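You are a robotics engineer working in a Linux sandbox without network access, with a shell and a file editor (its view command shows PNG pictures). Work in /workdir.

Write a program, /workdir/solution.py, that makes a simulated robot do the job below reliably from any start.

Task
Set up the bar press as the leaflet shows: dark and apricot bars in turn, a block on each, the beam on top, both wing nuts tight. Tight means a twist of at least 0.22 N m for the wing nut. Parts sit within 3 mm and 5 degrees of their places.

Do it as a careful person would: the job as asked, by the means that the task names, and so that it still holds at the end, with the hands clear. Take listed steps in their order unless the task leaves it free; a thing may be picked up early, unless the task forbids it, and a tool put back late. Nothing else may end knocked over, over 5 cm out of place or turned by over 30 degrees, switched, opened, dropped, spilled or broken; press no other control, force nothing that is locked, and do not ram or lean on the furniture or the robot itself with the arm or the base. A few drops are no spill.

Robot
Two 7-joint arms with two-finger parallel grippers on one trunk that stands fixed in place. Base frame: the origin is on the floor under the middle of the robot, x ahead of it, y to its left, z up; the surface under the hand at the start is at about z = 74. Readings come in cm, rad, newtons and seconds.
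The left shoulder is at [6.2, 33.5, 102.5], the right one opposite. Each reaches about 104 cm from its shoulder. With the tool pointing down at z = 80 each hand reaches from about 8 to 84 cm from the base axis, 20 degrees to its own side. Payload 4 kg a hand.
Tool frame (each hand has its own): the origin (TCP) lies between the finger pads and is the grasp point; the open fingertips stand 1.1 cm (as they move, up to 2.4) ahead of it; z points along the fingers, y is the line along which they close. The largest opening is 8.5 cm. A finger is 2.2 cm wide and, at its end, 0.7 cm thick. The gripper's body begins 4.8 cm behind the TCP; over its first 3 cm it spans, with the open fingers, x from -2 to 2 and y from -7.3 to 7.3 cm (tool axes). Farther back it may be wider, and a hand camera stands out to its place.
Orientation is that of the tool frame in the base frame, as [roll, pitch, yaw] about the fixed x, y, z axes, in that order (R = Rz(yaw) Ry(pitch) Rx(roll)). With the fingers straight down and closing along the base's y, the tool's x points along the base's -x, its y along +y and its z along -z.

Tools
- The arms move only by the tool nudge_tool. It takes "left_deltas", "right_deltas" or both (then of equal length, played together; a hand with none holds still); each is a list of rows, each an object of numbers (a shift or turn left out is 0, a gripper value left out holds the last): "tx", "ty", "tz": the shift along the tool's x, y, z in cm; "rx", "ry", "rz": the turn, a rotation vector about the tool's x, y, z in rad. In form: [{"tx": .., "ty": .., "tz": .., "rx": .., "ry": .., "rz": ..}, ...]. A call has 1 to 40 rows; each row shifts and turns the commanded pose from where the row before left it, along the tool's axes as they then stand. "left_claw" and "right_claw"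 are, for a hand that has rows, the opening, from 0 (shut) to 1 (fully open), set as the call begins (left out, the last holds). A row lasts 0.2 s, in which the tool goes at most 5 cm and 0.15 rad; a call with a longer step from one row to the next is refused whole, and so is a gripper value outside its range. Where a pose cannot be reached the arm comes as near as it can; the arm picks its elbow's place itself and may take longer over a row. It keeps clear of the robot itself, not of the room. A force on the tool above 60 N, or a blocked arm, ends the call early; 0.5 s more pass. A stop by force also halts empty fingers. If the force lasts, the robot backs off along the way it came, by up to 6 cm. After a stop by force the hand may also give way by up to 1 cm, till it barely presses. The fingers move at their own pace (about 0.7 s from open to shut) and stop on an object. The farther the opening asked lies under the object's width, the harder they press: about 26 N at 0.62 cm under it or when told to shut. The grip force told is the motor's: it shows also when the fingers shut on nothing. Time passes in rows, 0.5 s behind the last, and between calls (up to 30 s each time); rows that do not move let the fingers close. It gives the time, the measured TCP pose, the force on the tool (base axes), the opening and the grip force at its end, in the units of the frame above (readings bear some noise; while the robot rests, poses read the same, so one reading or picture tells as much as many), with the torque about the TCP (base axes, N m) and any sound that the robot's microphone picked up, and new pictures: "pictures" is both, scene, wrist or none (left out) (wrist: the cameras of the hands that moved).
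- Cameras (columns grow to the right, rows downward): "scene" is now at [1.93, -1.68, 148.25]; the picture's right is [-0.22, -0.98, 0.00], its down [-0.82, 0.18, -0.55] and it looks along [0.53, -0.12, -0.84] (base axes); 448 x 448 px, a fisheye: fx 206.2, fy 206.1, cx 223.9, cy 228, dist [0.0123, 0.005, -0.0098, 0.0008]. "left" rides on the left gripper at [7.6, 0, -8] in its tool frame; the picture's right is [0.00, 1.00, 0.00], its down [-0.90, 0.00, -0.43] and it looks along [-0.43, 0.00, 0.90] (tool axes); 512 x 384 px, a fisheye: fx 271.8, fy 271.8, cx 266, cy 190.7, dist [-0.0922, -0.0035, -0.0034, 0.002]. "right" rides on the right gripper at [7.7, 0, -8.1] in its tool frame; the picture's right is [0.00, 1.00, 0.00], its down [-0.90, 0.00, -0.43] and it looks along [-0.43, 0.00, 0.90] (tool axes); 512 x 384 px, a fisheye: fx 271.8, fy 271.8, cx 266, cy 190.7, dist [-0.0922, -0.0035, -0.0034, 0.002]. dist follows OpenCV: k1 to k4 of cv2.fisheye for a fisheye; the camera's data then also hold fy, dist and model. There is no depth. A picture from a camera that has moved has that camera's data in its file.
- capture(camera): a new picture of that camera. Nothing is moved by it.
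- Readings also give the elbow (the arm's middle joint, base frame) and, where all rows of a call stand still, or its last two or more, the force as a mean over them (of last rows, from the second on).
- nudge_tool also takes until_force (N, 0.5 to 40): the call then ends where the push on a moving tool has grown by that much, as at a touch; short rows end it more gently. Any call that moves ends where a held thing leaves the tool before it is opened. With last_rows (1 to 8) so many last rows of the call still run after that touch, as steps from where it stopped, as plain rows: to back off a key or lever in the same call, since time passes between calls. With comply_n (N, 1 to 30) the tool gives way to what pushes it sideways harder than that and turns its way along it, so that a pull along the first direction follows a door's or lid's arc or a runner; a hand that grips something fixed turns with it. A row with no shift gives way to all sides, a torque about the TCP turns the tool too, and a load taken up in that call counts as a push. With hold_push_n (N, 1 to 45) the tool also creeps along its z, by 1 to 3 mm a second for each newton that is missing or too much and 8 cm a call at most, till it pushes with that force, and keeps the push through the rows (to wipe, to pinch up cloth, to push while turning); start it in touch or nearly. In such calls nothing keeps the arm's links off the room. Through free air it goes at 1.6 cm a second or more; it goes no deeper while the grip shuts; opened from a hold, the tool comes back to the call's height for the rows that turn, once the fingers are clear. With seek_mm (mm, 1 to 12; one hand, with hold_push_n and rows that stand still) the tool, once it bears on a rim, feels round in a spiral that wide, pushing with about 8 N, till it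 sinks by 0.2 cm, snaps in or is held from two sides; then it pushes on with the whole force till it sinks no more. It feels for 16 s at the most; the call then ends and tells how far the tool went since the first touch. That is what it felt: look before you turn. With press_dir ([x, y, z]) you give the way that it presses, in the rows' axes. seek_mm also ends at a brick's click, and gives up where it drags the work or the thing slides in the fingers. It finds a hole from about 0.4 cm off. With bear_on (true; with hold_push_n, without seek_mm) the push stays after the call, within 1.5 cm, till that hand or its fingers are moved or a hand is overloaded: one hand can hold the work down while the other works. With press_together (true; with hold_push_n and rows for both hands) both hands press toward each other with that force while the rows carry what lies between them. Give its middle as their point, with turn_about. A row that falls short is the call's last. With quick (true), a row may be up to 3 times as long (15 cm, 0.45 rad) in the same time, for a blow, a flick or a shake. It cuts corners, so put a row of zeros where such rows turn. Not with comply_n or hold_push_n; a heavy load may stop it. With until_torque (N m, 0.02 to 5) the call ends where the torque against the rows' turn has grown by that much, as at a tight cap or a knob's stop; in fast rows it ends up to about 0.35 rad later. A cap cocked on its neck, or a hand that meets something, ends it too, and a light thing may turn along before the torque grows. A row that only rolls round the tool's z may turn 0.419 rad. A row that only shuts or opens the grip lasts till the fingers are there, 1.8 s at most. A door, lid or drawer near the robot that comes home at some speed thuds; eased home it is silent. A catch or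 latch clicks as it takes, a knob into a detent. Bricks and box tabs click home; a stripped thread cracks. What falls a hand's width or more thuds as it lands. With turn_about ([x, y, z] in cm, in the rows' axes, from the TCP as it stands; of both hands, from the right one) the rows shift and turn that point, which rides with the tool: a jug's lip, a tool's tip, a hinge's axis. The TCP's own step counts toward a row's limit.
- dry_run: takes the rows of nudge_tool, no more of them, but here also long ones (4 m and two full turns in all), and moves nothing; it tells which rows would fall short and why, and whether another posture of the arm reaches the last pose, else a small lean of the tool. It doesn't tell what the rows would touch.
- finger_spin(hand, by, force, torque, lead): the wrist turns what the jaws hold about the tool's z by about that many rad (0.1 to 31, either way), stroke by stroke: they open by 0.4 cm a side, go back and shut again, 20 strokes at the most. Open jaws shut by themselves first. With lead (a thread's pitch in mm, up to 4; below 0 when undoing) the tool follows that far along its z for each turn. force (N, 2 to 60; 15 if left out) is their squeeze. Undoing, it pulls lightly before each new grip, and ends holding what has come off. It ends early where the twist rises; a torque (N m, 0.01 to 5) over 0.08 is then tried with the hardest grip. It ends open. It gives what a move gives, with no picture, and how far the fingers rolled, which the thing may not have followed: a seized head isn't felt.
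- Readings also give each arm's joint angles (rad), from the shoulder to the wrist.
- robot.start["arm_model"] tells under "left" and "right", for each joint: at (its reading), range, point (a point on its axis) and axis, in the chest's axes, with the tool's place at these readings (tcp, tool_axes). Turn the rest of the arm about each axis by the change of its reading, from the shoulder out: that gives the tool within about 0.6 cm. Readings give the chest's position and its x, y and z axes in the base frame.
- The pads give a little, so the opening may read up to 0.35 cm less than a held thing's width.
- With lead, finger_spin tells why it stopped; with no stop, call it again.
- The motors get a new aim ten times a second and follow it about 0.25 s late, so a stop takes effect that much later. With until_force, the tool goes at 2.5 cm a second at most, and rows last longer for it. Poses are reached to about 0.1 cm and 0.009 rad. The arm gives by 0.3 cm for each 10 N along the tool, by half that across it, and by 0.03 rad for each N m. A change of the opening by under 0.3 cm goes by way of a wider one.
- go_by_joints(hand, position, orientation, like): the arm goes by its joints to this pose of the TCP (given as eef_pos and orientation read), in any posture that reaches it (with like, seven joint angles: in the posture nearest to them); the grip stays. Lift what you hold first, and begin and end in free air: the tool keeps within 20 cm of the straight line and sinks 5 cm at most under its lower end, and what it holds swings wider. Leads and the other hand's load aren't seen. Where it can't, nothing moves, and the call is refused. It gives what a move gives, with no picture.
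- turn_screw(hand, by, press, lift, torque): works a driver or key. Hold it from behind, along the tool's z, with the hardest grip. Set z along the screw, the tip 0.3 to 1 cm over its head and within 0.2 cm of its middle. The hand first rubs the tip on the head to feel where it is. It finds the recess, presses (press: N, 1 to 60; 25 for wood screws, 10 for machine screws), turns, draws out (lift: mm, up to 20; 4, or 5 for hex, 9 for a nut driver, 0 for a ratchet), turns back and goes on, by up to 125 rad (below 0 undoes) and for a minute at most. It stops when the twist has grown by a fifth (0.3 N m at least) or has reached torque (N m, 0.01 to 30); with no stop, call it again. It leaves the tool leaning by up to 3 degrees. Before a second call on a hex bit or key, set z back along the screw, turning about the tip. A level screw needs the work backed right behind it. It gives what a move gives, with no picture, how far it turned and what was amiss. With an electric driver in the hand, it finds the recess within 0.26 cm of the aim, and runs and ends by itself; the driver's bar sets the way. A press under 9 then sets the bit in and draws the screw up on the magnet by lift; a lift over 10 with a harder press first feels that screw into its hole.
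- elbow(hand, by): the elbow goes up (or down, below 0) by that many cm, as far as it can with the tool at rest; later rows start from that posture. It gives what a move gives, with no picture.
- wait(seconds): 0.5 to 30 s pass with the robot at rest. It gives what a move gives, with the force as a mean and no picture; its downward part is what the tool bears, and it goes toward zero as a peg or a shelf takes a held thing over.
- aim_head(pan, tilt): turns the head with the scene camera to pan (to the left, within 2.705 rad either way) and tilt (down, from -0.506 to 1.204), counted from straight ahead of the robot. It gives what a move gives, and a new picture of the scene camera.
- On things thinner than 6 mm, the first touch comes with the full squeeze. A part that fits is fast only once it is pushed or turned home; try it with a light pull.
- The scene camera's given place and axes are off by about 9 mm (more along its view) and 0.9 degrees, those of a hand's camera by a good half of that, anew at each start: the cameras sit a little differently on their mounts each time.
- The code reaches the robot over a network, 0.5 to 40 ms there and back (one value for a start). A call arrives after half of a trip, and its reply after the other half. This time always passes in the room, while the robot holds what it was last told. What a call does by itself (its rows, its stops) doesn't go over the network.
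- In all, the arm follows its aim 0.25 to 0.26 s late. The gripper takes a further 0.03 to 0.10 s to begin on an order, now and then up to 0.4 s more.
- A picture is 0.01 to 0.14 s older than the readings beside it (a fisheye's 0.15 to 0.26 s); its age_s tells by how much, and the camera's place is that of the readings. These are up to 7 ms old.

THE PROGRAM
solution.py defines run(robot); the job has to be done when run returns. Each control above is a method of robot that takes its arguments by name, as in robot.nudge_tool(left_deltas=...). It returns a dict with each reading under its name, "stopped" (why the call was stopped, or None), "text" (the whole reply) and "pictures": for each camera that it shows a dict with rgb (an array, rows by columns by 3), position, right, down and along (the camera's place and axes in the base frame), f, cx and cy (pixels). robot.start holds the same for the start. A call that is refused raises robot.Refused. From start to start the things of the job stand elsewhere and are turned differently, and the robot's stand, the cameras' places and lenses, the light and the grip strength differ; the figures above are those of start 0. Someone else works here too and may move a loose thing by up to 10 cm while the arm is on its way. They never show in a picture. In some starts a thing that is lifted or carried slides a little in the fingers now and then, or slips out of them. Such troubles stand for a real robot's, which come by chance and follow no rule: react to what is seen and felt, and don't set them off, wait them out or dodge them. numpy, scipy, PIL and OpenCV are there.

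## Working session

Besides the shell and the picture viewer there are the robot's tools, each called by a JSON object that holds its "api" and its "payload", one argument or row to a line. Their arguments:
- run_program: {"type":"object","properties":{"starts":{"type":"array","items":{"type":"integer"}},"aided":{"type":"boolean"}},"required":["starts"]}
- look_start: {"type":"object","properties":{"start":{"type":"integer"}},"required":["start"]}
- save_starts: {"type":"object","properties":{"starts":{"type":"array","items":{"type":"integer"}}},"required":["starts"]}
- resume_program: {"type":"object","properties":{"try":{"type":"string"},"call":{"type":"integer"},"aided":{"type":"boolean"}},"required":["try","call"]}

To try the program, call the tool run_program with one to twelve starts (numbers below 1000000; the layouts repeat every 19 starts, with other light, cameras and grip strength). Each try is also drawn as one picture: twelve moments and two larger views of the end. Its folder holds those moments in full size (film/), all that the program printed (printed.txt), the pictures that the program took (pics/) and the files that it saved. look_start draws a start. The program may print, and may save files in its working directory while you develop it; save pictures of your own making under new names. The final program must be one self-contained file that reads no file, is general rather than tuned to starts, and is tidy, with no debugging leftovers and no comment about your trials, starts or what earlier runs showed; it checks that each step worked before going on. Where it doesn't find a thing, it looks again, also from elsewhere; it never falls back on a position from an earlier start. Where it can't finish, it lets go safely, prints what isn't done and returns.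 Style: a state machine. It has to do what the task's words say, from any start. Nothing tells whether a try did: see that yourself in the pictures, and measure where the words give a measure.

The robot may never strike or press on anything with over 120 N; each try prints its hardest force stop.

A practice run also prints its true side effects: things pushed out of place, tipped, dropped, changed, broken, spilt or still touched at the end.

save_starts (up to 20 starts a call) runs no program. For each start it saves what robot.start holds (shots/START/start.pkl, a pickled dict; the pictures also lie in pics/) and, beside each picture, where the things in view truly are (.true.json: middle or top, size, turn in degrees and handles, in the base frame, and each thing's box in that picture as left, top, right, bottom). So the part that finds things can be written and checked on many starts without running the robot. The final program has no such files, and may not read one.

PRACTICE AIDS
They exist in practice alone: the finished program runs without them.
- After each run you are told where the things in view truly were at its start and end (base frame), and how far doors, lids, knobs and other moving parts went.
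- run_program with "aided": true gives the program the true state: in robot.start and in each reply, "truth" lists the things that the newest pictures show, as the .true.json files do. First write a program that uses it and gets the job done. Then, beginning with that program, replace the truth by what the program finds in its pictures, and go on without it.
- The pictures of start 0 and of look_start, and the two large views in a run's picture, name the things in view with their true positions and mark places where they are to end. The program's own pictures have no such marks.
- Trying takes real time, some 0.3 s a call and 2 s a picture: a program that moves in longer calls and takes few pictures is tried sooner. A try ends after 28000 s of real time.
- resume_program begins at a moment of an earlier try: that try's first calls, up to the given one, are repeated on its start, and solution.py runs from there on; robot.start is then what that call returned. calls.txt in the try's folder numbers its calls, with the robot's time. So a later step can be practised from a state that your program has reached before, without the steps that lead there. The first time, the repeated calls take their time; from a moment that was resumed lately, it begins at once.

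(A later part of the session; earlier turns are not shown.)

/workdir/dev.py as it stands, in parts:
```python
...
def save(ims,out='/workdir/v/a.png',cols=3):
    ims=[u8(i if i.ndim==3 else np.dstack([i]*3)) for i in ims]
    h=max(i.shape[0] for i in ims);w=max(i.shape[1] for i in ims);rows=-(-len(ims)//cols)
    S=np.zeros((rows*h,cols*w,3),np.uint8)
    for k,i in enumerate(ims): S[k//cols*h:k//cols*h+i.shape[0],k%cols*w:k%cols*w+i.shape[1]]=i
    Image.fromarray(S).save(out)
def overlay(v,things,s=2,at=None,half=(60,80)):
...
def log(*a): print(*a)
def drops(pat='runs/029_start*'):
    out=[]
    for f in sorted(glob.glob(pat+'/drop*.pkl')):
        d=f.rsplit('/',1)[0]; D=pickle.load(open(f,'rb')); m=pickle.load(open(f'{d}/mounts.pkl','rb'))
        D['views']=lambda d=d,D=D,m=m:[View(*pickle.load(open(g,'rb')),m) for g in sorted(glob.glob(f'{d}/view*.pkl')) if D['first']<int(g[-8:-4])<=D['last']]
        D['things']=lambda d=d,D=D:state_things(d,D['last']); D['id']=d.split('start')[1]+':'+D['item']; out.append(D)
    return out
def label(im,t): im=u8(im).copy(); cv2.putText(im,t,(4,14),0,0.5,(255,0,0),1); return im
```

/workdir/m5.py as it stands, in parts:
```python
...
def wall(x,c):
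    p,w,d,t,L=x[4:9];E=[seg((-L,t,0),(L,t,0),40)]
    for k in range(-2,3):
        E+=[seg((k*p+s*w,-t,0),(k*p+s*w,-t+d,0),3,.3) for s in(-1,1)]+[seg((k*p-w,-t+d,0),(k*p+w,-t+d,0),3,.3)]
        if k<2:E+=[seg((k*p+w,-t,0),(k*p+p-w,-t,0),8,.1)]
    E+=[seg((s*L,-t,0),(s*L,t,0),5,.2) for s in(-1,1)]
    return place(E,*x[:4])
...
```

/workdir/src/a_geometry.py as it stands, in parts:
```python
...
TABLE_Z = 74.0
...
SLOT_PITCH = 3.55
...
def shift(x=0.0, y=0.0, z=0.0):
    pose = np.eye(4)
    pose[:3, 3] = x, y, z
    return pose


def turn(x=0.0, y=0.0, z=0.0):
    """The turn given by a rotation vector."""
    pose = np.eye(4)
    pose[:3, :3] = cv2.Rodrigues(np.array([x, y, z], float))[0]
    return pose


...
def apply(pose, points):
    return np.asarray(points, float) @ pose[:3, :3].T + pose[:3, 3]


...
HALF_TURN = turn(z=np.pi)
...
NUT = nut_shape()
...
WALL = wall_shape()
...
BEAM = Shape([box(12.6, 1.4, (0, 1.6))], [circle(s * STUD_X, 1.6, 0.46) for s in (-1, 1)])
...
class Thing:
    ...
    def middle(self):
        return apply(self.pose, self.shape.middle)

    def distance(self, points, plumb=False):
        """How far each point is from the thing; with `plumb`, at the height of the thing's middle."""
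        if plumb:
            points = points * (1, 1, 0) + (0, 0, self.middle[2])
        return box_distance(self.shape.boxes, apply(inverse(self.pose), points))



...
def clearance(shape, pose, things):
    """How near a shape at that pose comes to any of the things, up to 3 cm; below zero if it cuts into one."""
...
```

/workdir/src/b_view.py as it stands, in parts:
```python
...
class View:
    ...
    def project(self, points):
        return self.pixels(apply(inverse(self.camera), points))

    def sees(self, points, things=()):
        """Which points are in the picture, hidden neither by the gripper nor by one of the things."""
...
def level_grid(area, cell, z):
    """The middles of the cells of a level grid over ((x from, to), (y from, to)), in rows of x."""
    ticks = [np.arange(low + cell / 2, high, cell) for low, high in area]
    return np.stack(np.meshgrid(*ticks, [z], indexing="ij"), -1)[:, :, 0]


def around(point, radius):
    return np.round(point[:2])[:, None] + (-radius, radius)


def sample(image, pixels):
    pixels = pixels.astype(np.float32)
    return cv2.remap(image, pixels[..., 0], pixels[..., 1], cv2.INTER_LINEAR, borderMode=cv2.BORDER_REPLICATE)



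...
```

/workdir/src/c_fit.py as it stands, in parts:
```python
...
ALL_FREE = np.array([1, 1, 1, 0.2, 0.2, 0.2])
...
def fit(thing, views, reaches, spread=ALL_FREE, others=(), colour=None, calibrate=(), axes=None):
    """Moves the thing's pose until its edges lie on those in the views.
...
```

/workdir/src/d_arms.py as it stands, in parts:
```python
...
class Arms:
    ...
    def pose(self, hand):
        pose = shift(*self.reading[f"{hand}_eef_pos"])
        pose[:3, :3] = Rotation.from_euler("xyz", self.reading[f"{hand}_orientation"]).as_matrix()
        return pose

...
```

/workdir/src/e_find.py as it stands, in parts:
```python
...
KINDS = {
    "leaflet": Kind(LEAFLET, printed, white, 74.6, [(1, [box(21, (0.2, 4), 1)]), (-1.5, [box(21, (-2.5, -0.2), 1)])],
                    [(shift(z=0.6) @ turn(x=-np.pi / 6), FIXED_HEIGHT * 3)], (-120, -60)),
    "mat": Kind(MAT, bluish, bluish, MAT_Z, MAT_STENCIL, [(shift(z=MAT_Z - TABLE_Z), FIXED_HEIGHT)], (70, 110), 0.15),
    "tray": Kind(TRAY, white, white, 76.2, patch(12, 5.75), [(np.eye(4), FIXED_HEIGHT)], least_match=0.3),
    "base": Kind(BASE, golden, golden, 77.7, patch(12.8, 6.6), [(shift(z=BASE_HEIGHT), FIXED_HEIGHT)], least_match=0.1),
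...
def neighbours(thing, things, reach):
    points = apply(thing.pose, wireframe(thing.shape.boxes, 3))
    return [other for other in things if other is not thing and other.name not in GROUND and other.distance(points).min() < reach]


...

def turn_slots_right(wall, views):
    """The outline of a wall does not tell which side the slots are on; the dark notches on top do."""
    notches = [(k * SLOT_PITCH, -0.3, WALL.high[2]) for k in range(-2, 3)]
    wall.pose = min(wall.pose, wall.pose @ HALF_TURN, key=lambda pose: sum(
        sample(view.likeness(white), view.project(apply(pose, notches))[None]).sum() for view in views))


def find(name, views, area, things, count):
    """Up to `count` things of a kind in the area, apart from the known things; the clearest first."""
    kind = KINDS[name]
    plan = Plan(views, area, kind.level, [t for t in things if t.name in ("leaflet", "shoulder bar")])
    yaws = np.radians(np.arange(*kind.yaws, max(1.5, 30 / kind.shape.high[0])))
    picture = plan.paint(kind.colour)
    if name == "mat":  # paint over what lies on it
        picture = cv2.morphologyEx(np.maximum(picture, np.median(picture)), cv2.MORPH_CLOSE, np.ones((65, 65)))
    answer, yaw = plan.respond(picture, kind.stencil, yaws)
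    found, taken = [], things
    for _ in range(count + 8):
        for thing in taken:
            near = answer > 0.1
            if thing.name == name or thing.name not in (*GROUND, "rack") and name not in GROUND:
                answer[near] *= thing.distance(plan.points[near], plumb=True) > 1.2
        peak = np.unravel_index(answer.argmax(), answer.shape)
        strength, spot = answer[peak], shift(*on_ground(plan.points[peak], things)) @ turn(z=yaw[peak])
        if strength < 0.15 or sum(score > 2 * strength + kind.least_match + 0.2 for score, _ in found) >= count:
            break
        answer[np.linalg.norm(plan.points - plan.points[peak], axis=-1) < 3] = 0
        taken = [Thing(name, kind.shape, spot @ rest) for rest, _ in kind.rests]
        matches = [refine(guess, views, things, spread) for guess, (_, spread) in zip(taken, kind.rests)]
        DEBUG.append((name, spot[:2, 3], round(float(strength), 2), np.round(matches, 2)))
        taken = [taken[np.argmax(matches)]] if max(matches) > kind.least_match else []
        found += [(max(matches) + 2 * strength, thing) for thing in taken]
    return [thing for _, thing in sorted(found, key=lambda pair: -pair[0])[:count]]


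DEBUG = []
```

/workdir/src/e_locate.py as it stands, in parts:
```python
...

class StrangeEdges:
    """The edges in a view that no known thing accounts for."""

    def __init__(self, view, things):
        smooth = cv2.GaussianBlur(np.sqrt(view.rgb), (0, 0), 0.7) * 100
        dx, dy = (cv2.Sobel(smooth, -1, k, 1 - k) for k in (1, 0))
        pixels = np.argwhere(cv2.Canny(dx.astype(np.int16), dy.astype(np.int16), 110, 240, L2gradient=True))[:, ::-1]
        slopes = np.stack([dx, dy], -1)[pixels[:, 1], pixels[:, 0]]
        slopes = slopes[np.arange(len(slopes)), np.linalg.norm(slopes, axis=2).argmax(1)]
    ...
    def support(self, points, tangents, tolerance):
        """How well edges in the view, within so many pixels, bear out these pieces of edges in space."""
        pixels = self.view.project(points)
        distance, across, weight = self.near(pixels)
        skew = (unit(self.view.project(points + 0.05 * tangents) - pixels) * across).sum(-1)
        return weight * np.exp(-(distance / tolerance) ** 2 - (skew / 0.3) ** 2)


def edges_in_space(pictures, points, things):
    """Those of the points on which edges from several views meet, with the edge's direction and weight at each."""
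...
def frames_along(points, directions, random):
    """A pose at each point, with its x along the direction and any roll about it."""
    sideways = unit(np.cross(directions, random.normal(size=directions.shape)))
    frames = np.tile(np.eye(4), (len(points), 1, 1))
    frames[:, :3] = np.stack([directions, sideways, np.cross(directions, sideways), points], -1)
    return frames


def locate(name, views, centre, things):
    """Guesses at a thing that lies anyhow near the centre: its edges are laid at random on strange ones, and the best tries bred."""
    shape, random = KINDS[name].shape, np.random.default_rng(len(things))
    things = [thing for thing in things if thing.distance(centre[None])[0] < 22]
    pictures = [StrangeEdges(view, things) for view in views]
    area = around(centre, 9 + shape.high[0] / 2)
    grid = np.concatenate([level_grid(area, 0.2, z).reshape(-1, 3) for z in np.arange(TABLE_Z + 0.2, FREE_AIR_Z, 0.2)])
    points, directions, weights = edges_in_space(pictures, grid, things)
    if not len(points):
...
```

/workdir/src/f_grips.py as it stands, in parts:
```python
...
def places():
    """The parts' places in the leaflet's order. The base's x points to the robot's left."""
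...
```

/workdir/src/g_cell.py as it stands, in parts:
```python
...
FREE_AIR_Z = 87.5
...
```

View /workdir/v/a.png

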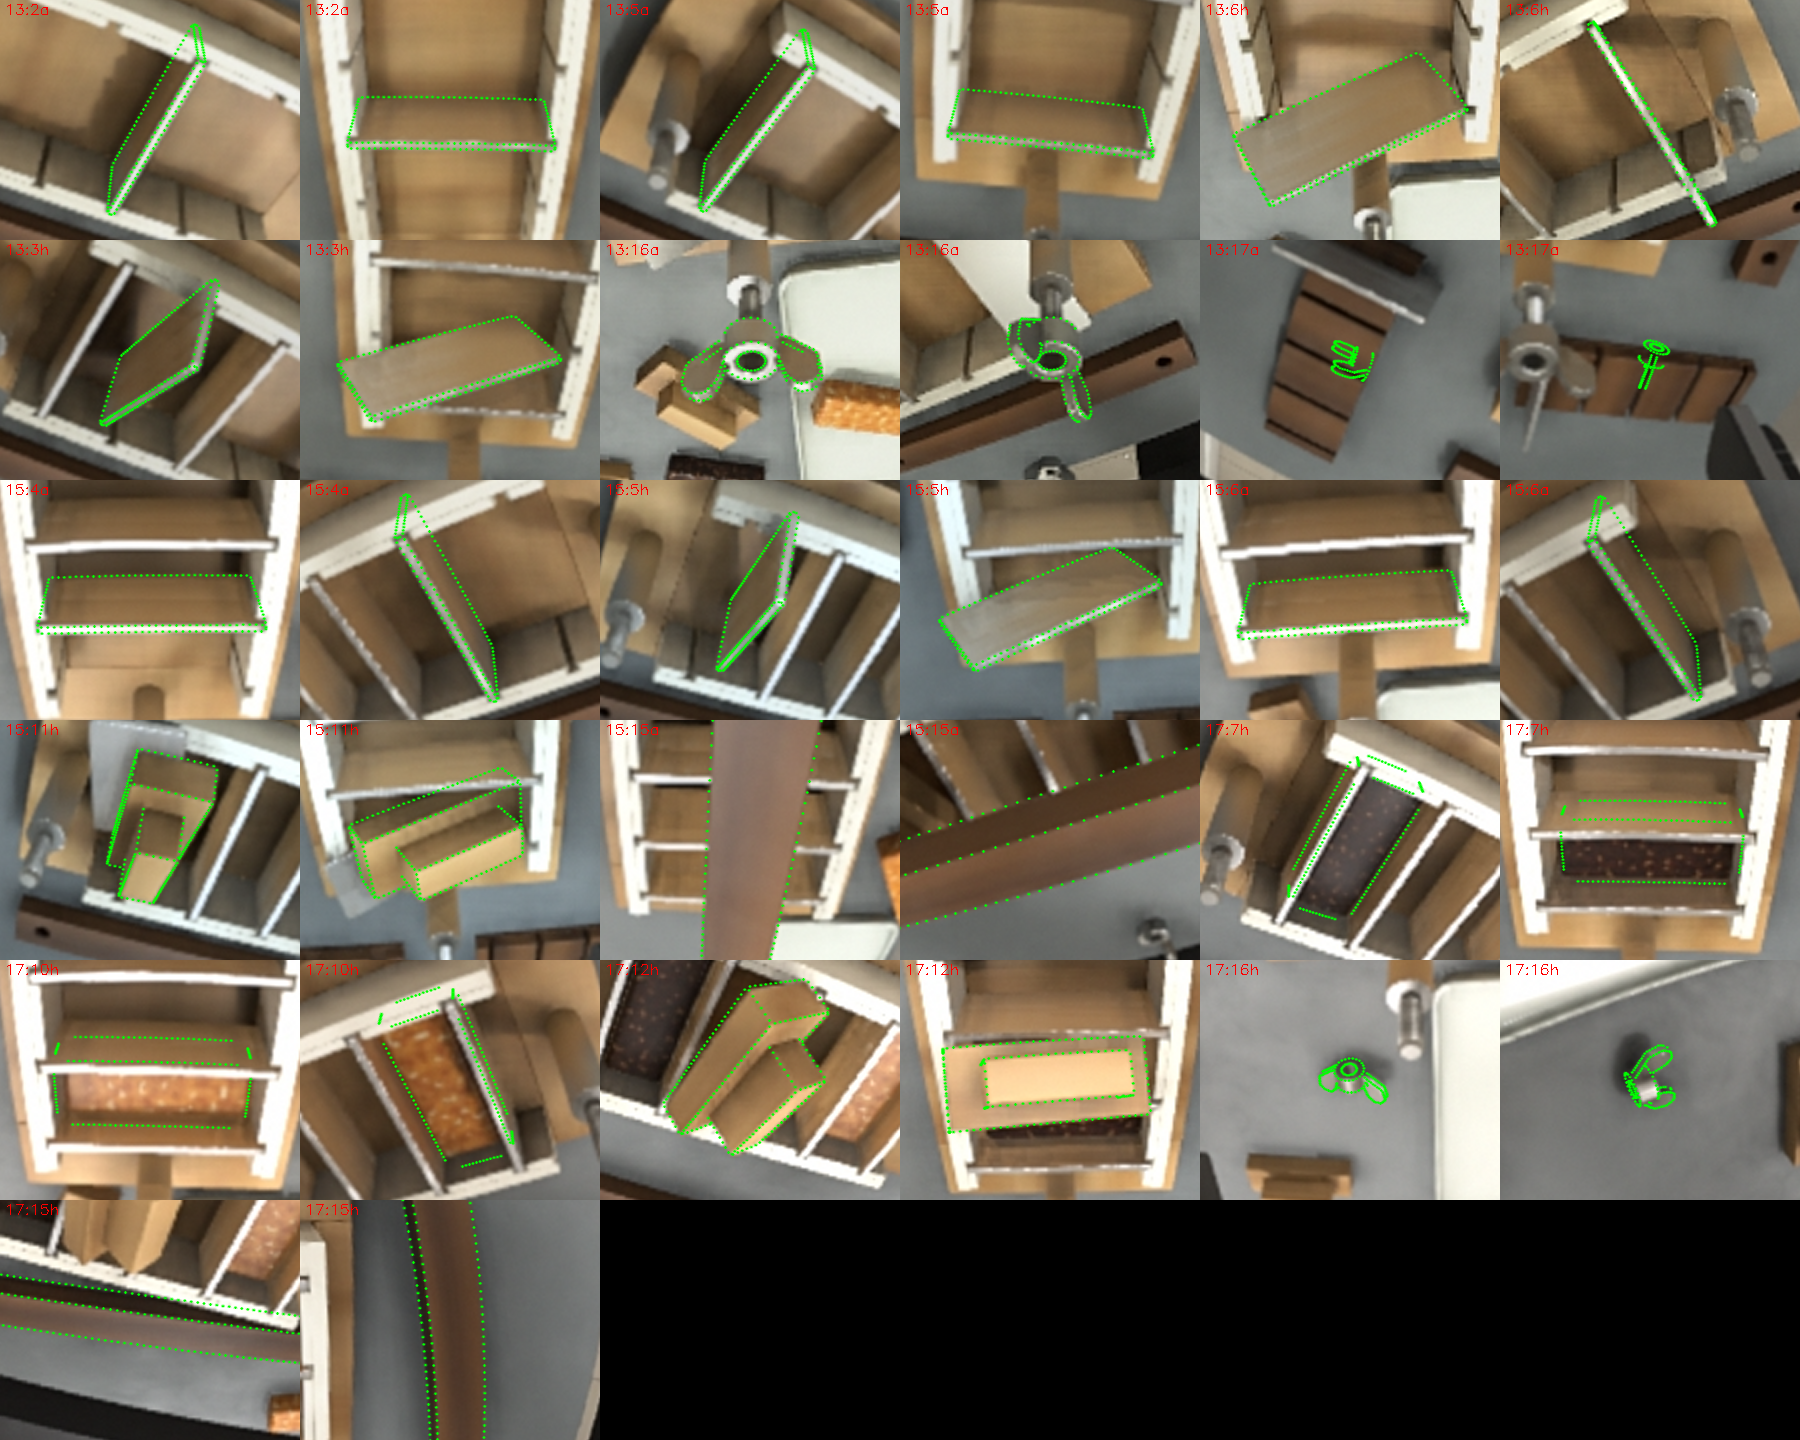

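View /workdir/v/b.png

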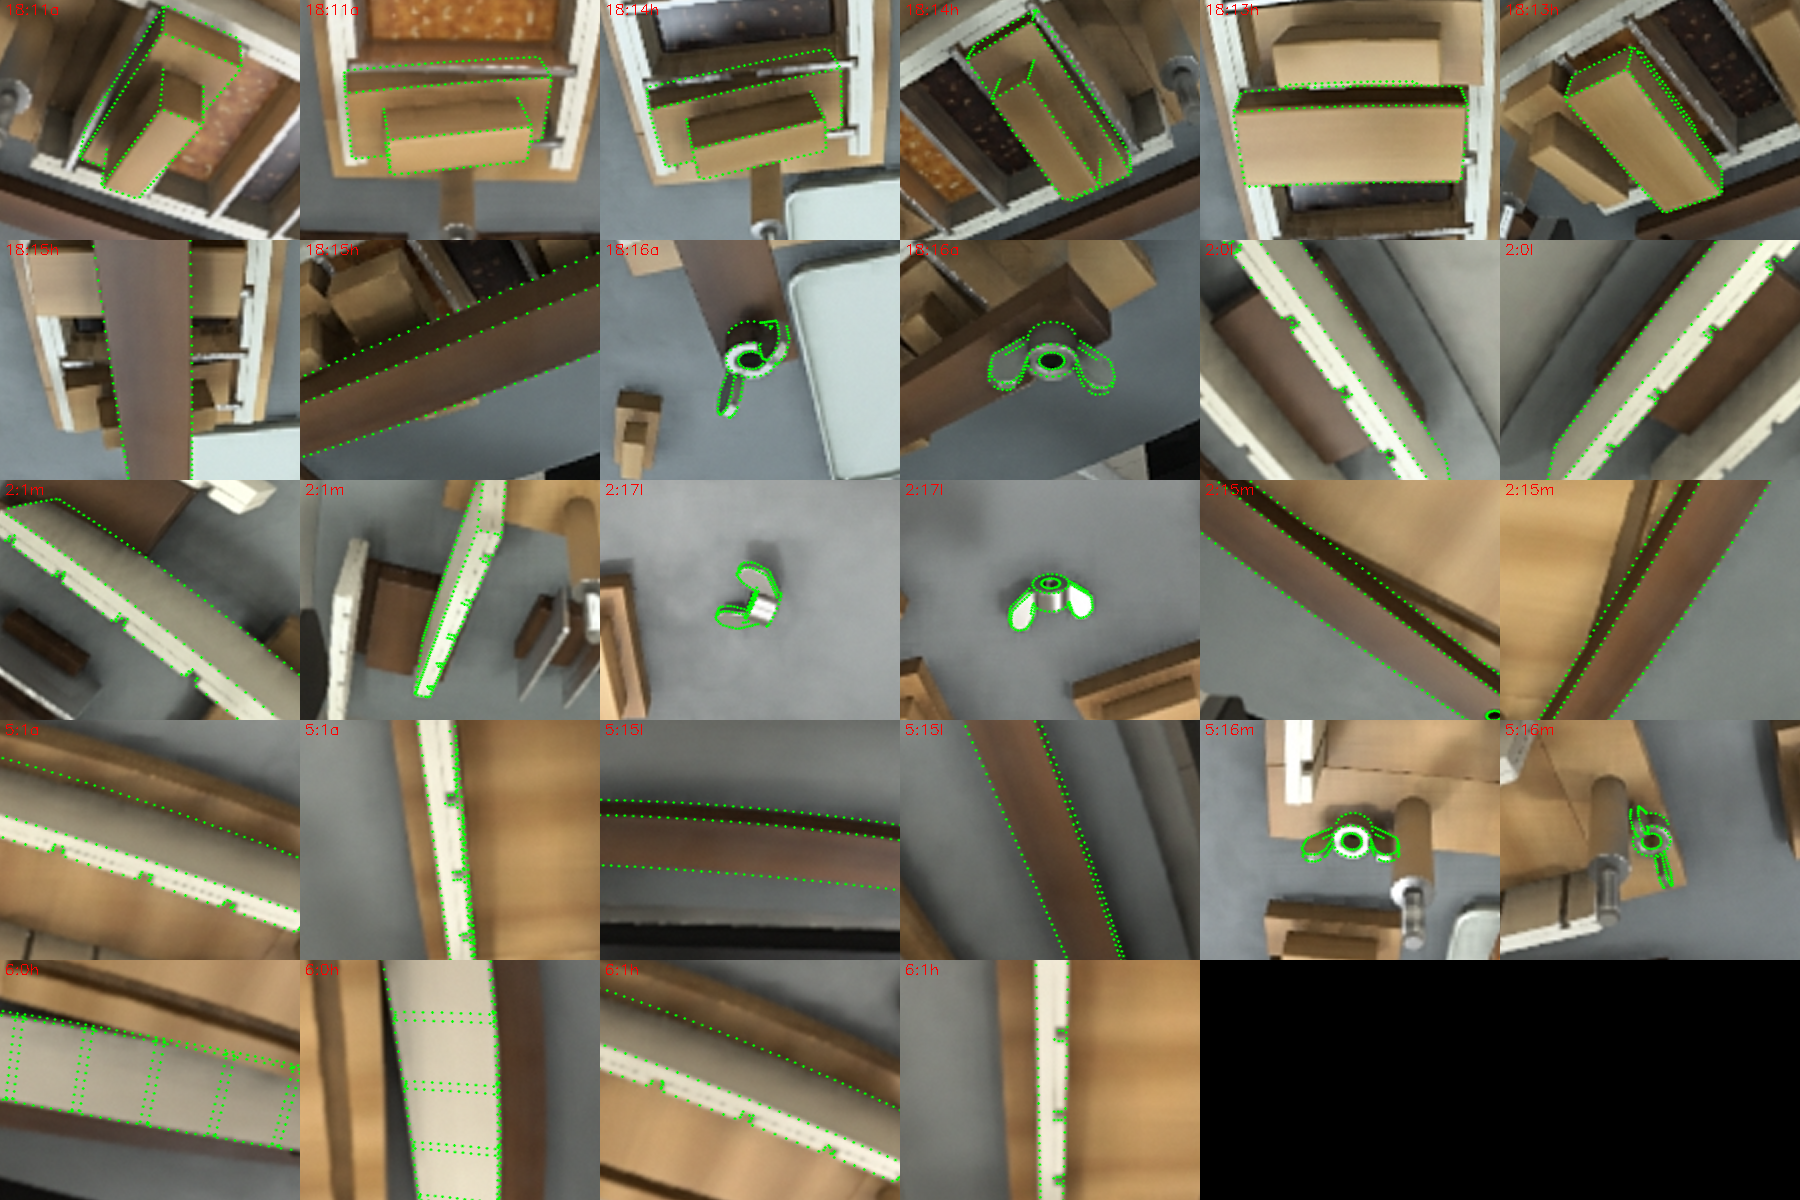

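```bash
cd /workdir; head -32 runs/028_start11/log.txt | cut -c1-260; sed -n 44,62p runs/028_start11/calls.txt | cut -c1-220; for s in 2 5 13 15; do grep -E "inspect|  load" runs/028_start$s/log.txt | awk '/inspect/{n=$4} /load/{printf "%s:%s ", substr(n,1,2), $4}'; echo; done;  for s in 2 5 13 15; do grep -E "  wall" runs/028_start$s/log.txt | awk '{printf "%s ", $4}'; echo; done
```

```text
[76s #39] calibrated 0.981 [63.12  0.23 77.75] 1.552
[76s #39] wall [[66.5, 26.6, 78.1], [71.3, 26.6, 78.1]]
[76s #39] plate [[52.9, 24.0, 77.6], [49.5, 23.9, 77.6], [59.7, 24.0, 77.6], [46.1, 23.8, 77.6], [56.3, 24.0, 77.6]]
[76s #39] beam [[51.2, 4.0, 76.2]]
[76s #39] apricot bar [[80.3, -23.8, 75.0], [56.0, -45.3, 75.0]]
[76s #39] block [[42.4, -30.9, 77.2], [42.3, -11.7, 77.2], [63.5, -43.6, 76.5], [49.3, -44.2, 75.8]]
[76s #39] dark bar [[45.8, -21.9, 76.4], [75.0, -6.8, 76.4]]
[76s #39] nut [[42.3, 0.5, 76.5], [44.0, 6.5, 76.5]]
[114s #45] inspect wall left [0.66 0.65] [(0.78, np.float64(0.65))]
[114s #45]   moved by [ 0.03 -0.07  0.  ] tilt 0.0
[122s #48]   hover left True 0.003 1.0 0.795 [-0.    0.02  0.  ] 0.206
[126s #50]   at grip [ 0.14  0.13 -0.08] [-0.4  0.3  0.3]
[127s #51]   closed [ 0.13  0.12 -0.06] [-1.2  0.3 -0.5] 0.96 21.9
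[137s #54] SETBACK align the wall has slipped out of the fingers
[137s #54] lost at [58.54  0.15 81.05] None
[138s #55] SETBACK recover the left arm was stopped on its way: stopped in row 1 (left hand): the held thing left the tool; the commanded pose is now the measured one
[148s #62] inspect wall left [0.63 0.63] [(0.75, np.float64(0.63))]
[148s #62]   moved by [ 0.07 -0.08  0.  ] tilt 0.0
[156s #65]   hover left True 0.003 1.0 0.828 [0.02 0.01 0.  ] 0.146
[160s #67]   at grip [ 0.18 -0.03 -0.09] [-0.6  0.  -0.8]
[161s #68]   closed [ 0.17 -0.02 -0.19] [0.4 0.5 0. ] 0.98 21.4
[172s #73]   load 0.781 [0.02 0.15 0.  ] [0.   0.05 0.55]
[172s #73]   base 1.0 [ 0.21  0.07 -0.  ] -0.411
[173s #74]   settled (0, 0) [-3.13 -1.97 20.  ] [-4. 46. -2.] [0.19 0.4  0.9 ] [ 0.04 -0.04  0.04] True 0.98
[173s #74]   entered [-3.13 -1.97 20.  ] [-4. 46. -2.] [0.19 0.4  0.9 ] [ 0.04 -0.04  0.04] True 0.98
[173s #74] SETBACK insert the wall met the press too early
[189s #85] examined 0.959 [-0.16  0.   -0.16] [-0.   -0.02  0.  ]
[212s #95]   base 0.764 [ 0.01 -0.    0.  ]
[223s #100]   load 0.557 [ 0.01 -0.14  0.02] [ 0.    0.03 -2.3 ]
[223s #100]   base 1.0 [ 0.2   0.01 -0.  ] -0.047
[224s #101]   settled (0, 0) [-3.63  0.8  21.48] [ 1. 56.  1.] [0.18 0.8  0.6 ] [ 0.02 -0.14  0.02] True 0.98
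[224s #101]   entered [-3.63  0.8  21.48] [ 1. 56.  1.] [0.18 0.8  0.6 ] [ 0.02 -0.14  0.02] True 0.98
44 114.1 s wait
45 114.1 s capture
46 121.5 s nudge_tool
47 122.5 s wait
48 122.5 s capture
49 124.4 s nudge_tool
50 126.1 s nudge_tool
51 127.0 s nudge_tool
52 128.9 s nudge_tool
53 135.7 s nudge_tool
54 137.0 s nudge_tool
55 137.7 s nudge_tool
56 138.6 s nudge_tool
57 142.5 s nudge_tool
58 143.5 s wait
59 143.5 s capture
60 146.9 s nudge_tool
61 147.9 s wait
62 147.9 s capture
wa:0.584 wa:0.711 pl:0.929 pl:0.948 pl:0.929 pl:0.743 pl:0.811 da:0.772 ap:0.573 da:0.821 ap:0.464 bl:0.531 bl:0.606 bl:0.653 bl:0.469 be:0.868 nu:0.615 nu:0.609 
wa:0.728 wa:0.642 pl:0.696 pl:0.776 pl:0.828 pl:0.622 pl:0.824 da:0.438 ap:0.713 da:0.619 ap:0.72 bl:0.594 bl:0.697 bl:0.737 bl:0.612 be:0.896 nu:0.577 nu:0.606 
wa:0.838 wa:0.658 pl:0.786 pl:0.897 pl:0.839 pl:0.868 pl:0.77 da:0.75 ap:0.675 da:0.72 ap:0.688 bl:0.574 bl:0.42 bl:0.79 bl:0.51 be:0.724 nu:0.674 nu:0.484 
wa:0.708 wa:0.693 pl:0.827 pl:0.813 pl:0.819 pl:0.626 pl:0.917 da:0.537 ap:0.613 da:0.674 ap:0.852 bl:0.745 bl:0.646 bl:0.66 bl:0.714 be:0.581 nu:0.62 nu:0.62 
0.788 0.585 0.871 0.825 0.818 0.762 0.866 0.797 0.884 0.752 0.912 0.75 0.889 0.81 0.714 0.673 0.864 0.771 0.866 0.773 0.841 0.806 0.85 0.913 0.846 0.95 0.856 0.918 0.822 0.916 0.967 0.914 0.35 
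0.745 0.784 0.607 0.811 0.856 0.785 0.702 0.794 0.846 0.726 0.686 0.571 0.882 0.7 0.805 0.75 0.858 0.82 0.818 0.746 0.875 0.742 0.853 0.6 0.844 0.967 0.89 0.89 0.851 0.782 0.792 0.897 0.857 
0.783 0.583 0.801 0.814 0.813 0.709 0.824 0.844 0.87 0.805 0.864 0.882 0.898 0.429 0.814 0.75 0.821 0.804 0.847 0.868 0.906 0.755 0.854 0.81 0.8 0.95 0.847 0.779 0.78 0.877 0.914 0.913 0.904 
0.79 0.576 0.8 0.782 0.815 0.711 0.899 0.909 0.799 0.62 0.894 0.712 0.852 0.625 0.92 0.643 0.921 0.818 0.928 0.827 0.845 0.714 0.904 0.773 0.887 0.85 0.831 0.849 0.835 0.908 0.925 0.855 0.889 
```

```bash
cd /workdir; for s in 2 5 13 15; do grep -E "  base" runs/028_start$s/log.txt | awk '{printf "%s ", $4}'; echo; done; for s in 2 5 13 15; do grep -E "inspect|  hover" runs/028_start$s/log.txt | awk '/inspect/{n=$4} /hover/{printf "%s:%s ", substr(n,1,2), $8}'; echo; done; grep -B3 -A12 "SETBACK" runs/028_start15/log.txt | cut -c1-220; sed -n 1,60p runs/028_start5/log.txt | cut -c1-200
```

```text
0.99 0.837 0.887 0.91 0.892 0.87 0.944 0.952 0.852 0.927 0.955 0.959 0.973 0.975 0.967 0.964 0.87 0.784 
0.964 0.741 0.901 0.886 0.842 0.917 0.864 0.89 0.912 0.926 0.955 0.919 0.96 0.961 0.94 0.976 0.614 0.879 
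0.991 0.839 0.811 0.88 0.788 0.828 0.971 0.9 0.959 0.974 0.932 0.941 0.935 0.961 0.886 0.976 0.959 0.958 
0.992 0.782 0.784 0.838 0.821 0.87 0.745 0.745 0.893 0.955 0.937 0.958 0.949 0.901 0.866 0.952 0.972 0.641 
wa:0.872 wa:0.832 pl:0.966 pl:0.841 pl:0.966 pl:0.92 pl:0.872 da:0.795 ap:0.866 da:0.589 ap:0.768 bl:0.771 bl:0.771 bl:0.794 bl:0.735 be:0.814 nu:0.6 nu:0.673 
wa:0.779 wa:0.74 pl:0.932 pl:0.909 pl:0.92 pl:0.898 pl:0.818 da:0.58 ap:0.83 da:0.67 ap:0.839 bl:0.78 bl:0.76 bl:0.813 bl:0.806 be:0.783 nu:0.632 nu:0.764 
wa:0.872 wa:0.826 pl:0.977 pl:0.812 pl:0.955 pl:0.977 pl:0.773 da:0.705 ap:0.75 da:0.812 ap:0.92 bl:0.778 bl:0.019 bl:0.747 bl:0.854 bl:0.848 be:0.703 nu:0.573 nu:0.638 
wa:0.774 wa:0.811 pl:0.823 pl:0.854 pl:0.844 pl:0.889 pl:1.0 da:0.857 ap:0.92 da:0.812 ap:0.786 bl:0.782 bl:0.835 bl:0.831 bl:0.863 be:0.815 be:0.789 nu:0.691 nu:0.718 
[789s #501]   moved by [ 0.07 -0.01  0.  ] tilt 0.0
[795s #504]   hover left True 0.526 2.8 0.815 [-0.03  0.06  0.  ] 0.403
[798s #506]   at grip [-0.22  0.16 -0.82] [-0.3  0.5 -0.3]
[798s #506] SETBACK pick the fingers met something above the beam
[807s #514] inspect beam left [0.94 0.94] [(0.85, np.float64(0.94))]
[807s #514]   moved by [-0.    0.01  0.  ] tilt 0.0
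[812s #517]   hover left True 0.526 2.8 0.789 [-0.01  0.01  0.  ] 0.247
[815s #519]   at grip [ 0.09 -0.09 -0.  ] [ 1.   1.  -0.1]
[816s #520]   closed [ 0.08 -0.09 -0.02] [0.2 0.5 0.2] 2.78 22.8
[823s #525]   load 0.581 [-0.01 -0.03  0.01] [-0.   -0.07  0.31]
[823s #525]   base 0.952 [ 0.24 -0.8  -0.  ] 1.111
[823s #525]   wall 0.849 [ 0.59 -0.06 -0.  ] -3.509
[823s #525]   wall 0.835 [-0.34  0.19 -0.  ] -4.033
[832s #534]   settled (0, 0) [-0.09 -0.83 29.29] [-4. -1.  2.] [-0.3 -0.3 -1. ] [0.02 0.03 0.03] False 2.78
[834s #535]   entered [-0.56 -0.03 21.09] [-4.  1.  2.] [ 0.6 -0.1 -0.8] [-0.04 -0.02  0.02] False 2.78
[837s #536]   seated [ 0.02 -0.67  0.89] [-2.  1. -0.] [0.9 1.3 0.2] [ 0.05  0.07 -0.1 ] True 2.78
[47s #21] elbow [ 0.58  0.6  -0.77  1.54  0.69  1.25  1.21]
[49s #22] elbow [ 1.04  0.48 -0.02  1.57  0.28  1.09  1.54]
[60s #28] elbow [ 1.13  0.55  0.74  1.56 -0.58  1.23 -1.31]
[61s #29] elbow [ 0.86  0.48  0.31  1.55 -0.36  1.13 -1.5 ]
[81s #41] calibrated 0.937 [39.84  3.32 77.75] 1.556
[81s #41] wall [[52.6, 26.1, 78.1], [47.8, 26.2, 78.1]]
[81s #41] plate [[34.1, 24.1, 77.6], [41.0, 23.9, 77.6], [37.5, 24.0, 77.6], [30.7, 24.1, 77.6], [27.3, 24.3, 77.6]]
[81s #41] beam [[24.7, 6.0, 76.2]]
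[81s #41] apricot bar [[49.2, -17.6, 76.8], [48.4, -25.5, 76.8]]
[81s #41] block [[29.7, -32.3, 77.2], [35.4, -21.9, 77.2], [35.9, -16.9, 77.2], [31.5, -43.1, 76.5]]
[81s #41] dark bar [[45.8, -42.3, 75.5], [58.5, -11.8, 75.0]]
[81s #41] nut [[24.6, -14.4, 76.5], [37.6, -32.0, 76.5]]
[118s #47] inspect wall left [0.67 0.67] [(0.82, np.float64(0.67))]
[118s #47]   moved by [-0.04 -0.15  0.  ] tilt 0.0
[127s #50]   hover left True 0.001 1.0 0.779 [0.01 0.16 0.  ] 0.389
[130s #52]   at grip [ 0.11 -0.05 -0.02] [-0.7 -0.7  0. ]
[131s #53]   closed [ 0.11 -0.06 -0.02] [-0.2  0.8  0.1] 1.02 38.2
[142s #58]   load 0.728 [-0.01  0.14 -0.01] [-0.   -0.07  2.41]
[142s #58]   base 0.964 [-0.07  0.18 -0.  ] -0.889
[150s #66]   settled (0, 0) [-3.3  -0.05 18.22] [ 3. 57. -2.] [ 0.01 -0.4  -0.9 ] [-0.02  0.05 -0.  ] False 1.02
[152s #67]   entered [-3.21  0.1  10.12] [ 0. 57. -2.] [ 0.24 -2.4  -0.3 ] [-0.09 -0.   -0.03] False 1.02
[154s #68]   slid [ 1.64  0.13 10.72] [-1. 60. -4.] [-2.68 -1.64 -0.2 ] [-0.05  0.1  -0.02] False 1.02
[156s #69]   level [2.2  0.28 7.9 ] [-7.  3. -1.] [-1.89 -0.83 -0.4 ] [-0.06  0.06 -0.1 ] False 1.02
[158s #70]   seated [ 2.41  0.03 -0.2 ] [-4. -1.  1.] [-0.89 -0.41  0.8 ] [ 0.01  0.04 -0.02] True 1.02
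[159s #71]   outward [ 2.4   0.23 -0.2 ] [-6. -2.  1.] [-0.71  0.59  0.4 ] [-0.04  0.01 -0.02] True 1.02
[164s #75]   pressed True -0.048
[172s #82] inspect wall left [0.66 0.66] [(0.78, np.float64(0.66))]
[172s #82]   moved by [-0.02 -0.11  0.  ] tilt 0.0
[180s #85]   hover left True 0.001 1.0 0.74 [0.   0.09 0.  ] 0.12
[184s #87]   at grip [ 0.07 -0.11 -0.  ] [ 0.3 -0.9 -0.8]
[185s #88]   closed [ 0.03 -0.01 -0.01] [-0.2  0.7  1. ] 0.98 38.0
[192s #93]   load 0.642 [ 0.01  0.16 -0.  ] [ 0.   -0.05  1.17]
[192s #93]   base 0.741 [ 0.02  0.1  -0.  ] -1.12
[192s #93]   wall 0.745 [ 1.57 -0.05 -0.  ] -1.366
[198s #99]   settled (0, 0) [-2.48 -0.04 16.47] [ 3. 44. -1.] [-0.8  -0.01 -0.7 ] [-0.    0.02 -0.03] False 0.98
[200s #100]   entered [-2.88  0.06  8.27] [ 3. 44. -1.] [ 0.4   0.01 -1.2 ] [-0.01  0.02 -0.03] False 0.98
[202s #101]   slid [ 0.22 -0.09  8.09] [ 3. 50.  1.] [-0.7   0.09 -0.6 ] [ 0.   -0.01  0.01] True 0.98
[204s #102]   level [-0.58 -0.    4.32] [-6.  6.  2.] [-0.1 -0.3  0. ] [-0.01 -0.03 -0.03] False 0.98
[205s #103]   seated [-0.32 -0.24 -0.19] [ 1. -1.  2.] [-1.29 -0.42 -0.8 ] [-0.03  0.03  0.  ] True 0.98
[206s #104]   outward [-0.32 -0.24 -0.19] [ 1. -1.  2.] [-0.12  1.1  -0.8 ] [ 0.03 -0.01  0.06] True 0.98
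[211s #108]   pressed True -0.064
[225s #116] inspect plate right [0.94 0.94] [(0.88, np.float64(0.93))]
[225s #116]   moved by [-0.01 -0.03  0.  ] tilt 0.0
[228s #119]   hover right True 0.001 0.3 0.932 [-0.02  0.    0.  ] 0.214
[231s #121]   at grip [-0.03 -0.07 -0.05] [-0.1  0.  -0.5]
[232s #122]   closed [-0.03 -0.05 -0.06] [0.3 0.6 0.5] 0.28 32.8
[241s #127]   load 0.696 [-0.01 -0.13 -0.  ] [ 0.   -0.01 -0.98]
[241s #127]   base 0.901 [ 0.43 -0.34 -0.  ] 1.671
[241s #127]   wall 0.784 [ 0.57  0.42 -0.  ] 2.227
[241s #127]   wall 0.607 [-0.14 -0.04 -0.  ] -0.62
[249s #135]   settled (0, 0) [ 0.13 -0.19 37.4 ] [-4.  2.  1.] [ 0.2 -0.2  0.9] [-0.02 -0.    0.02] False 0.28
[250s #136]   entered [ 0.22  0.11 29.4 ] [-4.  2.  1.] [-0.1 -0.1  0. ] [ 0.03  0.01 -0.01] False 0.28
[255s #137]   seated [0.2 0.3 0.8] [-4.  2.  1.] [-0.41  0.39  0.7 ] [ 0.02 -0.04 -0.02] True 0.28
[260s #141]   pressed True -0.028
[269s #148] inspect plate right [0.94 0.94] [(0.81, np.float64(0.94))]
[269s #148]   moved by [-0.07  0.02  0.  ] tilt 0.0
[272s #151]   hover right True 0.001 0.3 0.909 [ 0.01 -0.01  0.  ] 0.32
[276s #153]   at grip [-0.09 -0.02  0.08] [-0.1  0.2  0.7]
[277s #154]   closed [-0.08 -0.02  0.05] [0.5 0.3 0.4] 0.29 32.7
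[285s #159]   load 0.776 [-0.01 -0.11 -0.  ] [ 0.  -0.  -0.6]
```

```bash
cd /workdir; cp -r src /tmp/src_bak3; grep -l "lift stopped" runs/02[6-9]*/log.txt; python - <<'P'
import re
p='/workdir/src/e_find.py'; s=open(p).read()
old=s[s.index("def turn_slots_right"):s.index("def find(")]
new='''def turn_slots_right(wall, views, others):
    """The outline of a wall does not tell which side the slots are on; their shade does."""
    profile = [(-0.3, 0), (-0.5, 1.1), (-0.5, 2.2), (-0.5, 3.3), (-0.3, 4.4)]
    slots = np.array([(k * SLOT_PITCH, y, z) for k in range(-2, 3) for y, z in profile])

    def shade(view, pose):
        spots = np.array([apply(pose, slots + (x, 0, 0)) for x in (-0.7, 0, 0.7)])
        before, within, after = np.log(sample(view.rgb, view.project(spots))[..., 1] + 6)
        seen = view.sees(spots[::2], [replace(wall, pose=pose), *others]).all(0)
        return (np.minimum(before, after) - within - 0.03)[seen].sum()

    log("  slots", [round(float(sum(shade(view, pose) for view in views)), 1) for pose in (wall.pose, wall.pose @ HALF_TURN)])
    wall.pose = max(wall.pose, wall.pose @ HALF_TURN, key=lambda pose: sum(shade(view, pose) for view in views))


'''
s=s.replace(old,new)
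s=s.replace('''        DEBUG.append((name, spot[:2, 3], round(float(strength), 2), np.round(matches, 2)))
''','').replace('''


DEBUG = []''','')
open(p,'w').write(s)

p='/workdir/src/e_locate.py'; s=open(p).read()
old=s[s.index("def locate("):]
new='''def distinct_best(shape, poses, merits, count):
    """The poses of highest merit, leaving out those that are much like a better one."""
    poses = poses[np.argsort(-merits)]
    marks = np.c_[poses[:, :3, :3] @ shape.middle + poses[:, :3, 3], 2.5 * np.abs(poses[:, :3, 0]), 1.5 * np.abs(poses[:, :3, 2])]
    _, first = np.unique(np.round(marks / 0.8), axis=0, return_index=True)
    return poses[np.sort(first)[:count]]


def jolts(shape, size, count, random):
    """Random small steps of a shape about its middle."""
    steps, arm = np.tile(np.eye(4), (count, 1, 1)), max(shape.high[0], 2)
    steps[:, :3, :3] = Rotation.from_rotvec(random.normal(size=(count, 3)) * size / np.array([2, arm, arm])).as_matrix()
    steps[:, :3, 3] = random.normal(size=(count, 3)) * size * (1.5, 0.6, 0.6) + shape.middle - steps[:, :3, :3] @ shape.middle
    return steps


def misfit(thing, things):
    """By how many cm a thing cuts into others, or hangs in the air."""
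    threaded = ("base",) * (thing.shape in (BEAM, NUT))
    solid = [other for other in things if other.name not in ("rack", *threaded)]
    return max(0, -0.2 - clearance(thing.shape, thing.pose, solid), clearance(thing.shape, thing.pose, things) - 0.4)


def locate(name, views, centre, things, hints):
    """The thing that lies anyhow near the centre, or None; `hints` are poses that it may well have.

    Its edges are laid at random on strange ones, the best tries are bred, and the best of those are fitted.
    """
    shape, random = KINDS[name].shape, np.random.default_rng(len(things))
    things = [thing for thing in things if thing.distance(centre[None])[0] < 24]
    pictures = [StrangeEdges(view, things) for view in views]
    area = around(centre, 9 + shape.high[0] / 2)
    grid = np.concatenate([level_grid(area, 0.2, z).reshape(-1, 3) for z in np.arange(TABLE_Z + 0.2, FREE_AIR_Z + 1, 0.2)])
    points, directions, weights = edges_in_space(pictures, grid, things)
    on_outline = (np.abs(shape.points - shape.middle) > (shape.high - shape.low) / 2 - 0.01).sum(1) >= 2
    telling = np.flatnonzero(on_outline | (shape is not WALL))

    def merit(poses, samples, tolerance):
        picks = telling[np.linspace(0, len(telling) - 1, samples).astype(int)]
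        turns = poses[:, :3, :3].transpose(0, 2, 1)
        spots, tangents = shape.points[picks] @ turns + poses[:, None, :3, 3], shape.tangents[picks] @ turns
        return sum(picture.support(spots, tangents, tolerance) for picture in pictures).mean(1)

    def score(guess):
        match = fit(guess, views, (4, 3, 2, 2), ALL_FREE, neighbours(guess, things, 10))
        guess.why = (round(match, 2), round(float(merit(guess.pose[None], 200, 1.5)[0]), 2), round(misfit(guess, things), 2))  # dev
        return match + 0.3 * merit(guess.pose[None], 200, 1.5)[0] - 0.5 * misfit(guess, things)

    poses = []
    if len(points):
        seen, own = random.choice(len(points), 60000, p=weights ** 4 / (weights ** 4).sum()), random.choice(telling, 60000)
        poses = (frames_along(points[seen], directions[seen] * random.choice((-1, 1), (len(seen), 1)), random)
                 @ np.linalg.inv(frames_along(shape.points[own], shape.tangents[own], random)))
        poses = poses[(poses[:, 2, :3] @ shape.corners.T).min(1) + poses[:, 2, 3] > TABLE_Z - 0.5]
        poses = distinct_best(shape, poses, merit(poses, 24, 5), 600)
        for size, count in ((0.4, 300), (0.3, 150), (0.2, 80), (0.15, 40), (0.1, 25), (0.06, 12)):
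            poses = np.concatenate([poses, np.resize(poses, (6000, 4, 4)) @ jolts(shape, size, 6000, random)])
            poses = distinct_best(shape, poses, merit(poses, 48, 1.5 + 7 * size), count)
    guesses = [Thing(name, shape, pose) for pose in (*hints, *poses)]
    scores = [score(guess) for guess in guesses]
    log("  locate", name, len(hints), [(int(k), round(float(scores[k]), 2), *map(float, guesses[k].why), guesses[k].middle.round(1).tolist()) for k in np.argsort(scores)[::-1][:3]])
    return guesses[np.argmax(scores)] if max(scores, default=0) > LEAST_SCORE else None
'''
s=s.replace(old,new).replace('''class StrangeEdges:''','''LEAST_SCORE = 0.6


class StrangeEdges:''')
open(p,'w').write(s)
P
cat > t10.py <<'P'
exec(open('/workdir/dev.py').read())
import sys,os
TN={'wall':'side wall','plate':'cross plate','block':'press block','beam':'press beam','nut':'wing nut'}
ims=[];extra={}
for D in drops():
    s=D['id'].split(':')[0]
    if s not in sys.argv[2:]: continue
    V=D['views'](); T=D['things']()+extra.get(s,[]); c=D['pose'][:3,3]*(1,1,0)+(0,0,78); t0=time.time()
    base,=[t for t in T if t.name=='base']; name=D['name']
    hints=[base.pose@p.seat for p in places() if p.name==name and np.linalg.norm((base.pose@p.seat)[:2,3]-c[:2])<10]
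    if name=='nut': hints=[h@shift(z=z)@turn(z=y) for h in hints for z in (0.3,0.9) for y in np.arange(0,np.pi,np.pi/8)]
    hints+=[t.pose for t in find(name,V,around(c,18),T,1)]
    print(D['id'],name)
    g=locate(name,V,c,T,hints); t1=time.time()
    tr={tuple(t['centre']):t for x in D['truth'] for t in x if t['name']==TN.get(name,name)}
    tr=[t for t in tr.values() if not any(np.linalg.norm(k.middle-t['centre'])<0.5 for k in T if k.name==name)]
    print('   ',f'{t1-t0:.0f}s',[(t['centre'],t['tilt']) for t in tr],flush=True)
    if not g: continue
    if name=='wall': turn_slots_right(g,V,neighbours(g,T,10))
    extra.setdefault(s,[]).append(g)
    ims+=[label(overlay(V[k],[g],2,at=g.middle,half=(60,75)),D['id']) for k in (1,4)]
    if len(ims)%4==0: locate(name,V,c,T+[g],[t.pose for t in find(name,V,around(c,18),T+[g],1)])
save(ims,f'/workdir/v/{sys.argv[1]}.png',cols=6)
P
export OMP_NUM_THREADS=1; (python t10.py a 13 15 17 > v/t10a.txt 2>&1 &); (python t10.py b 18 2 5 6 > v/t10b.txt 2>&1 &); echo started
```

```text
started
```

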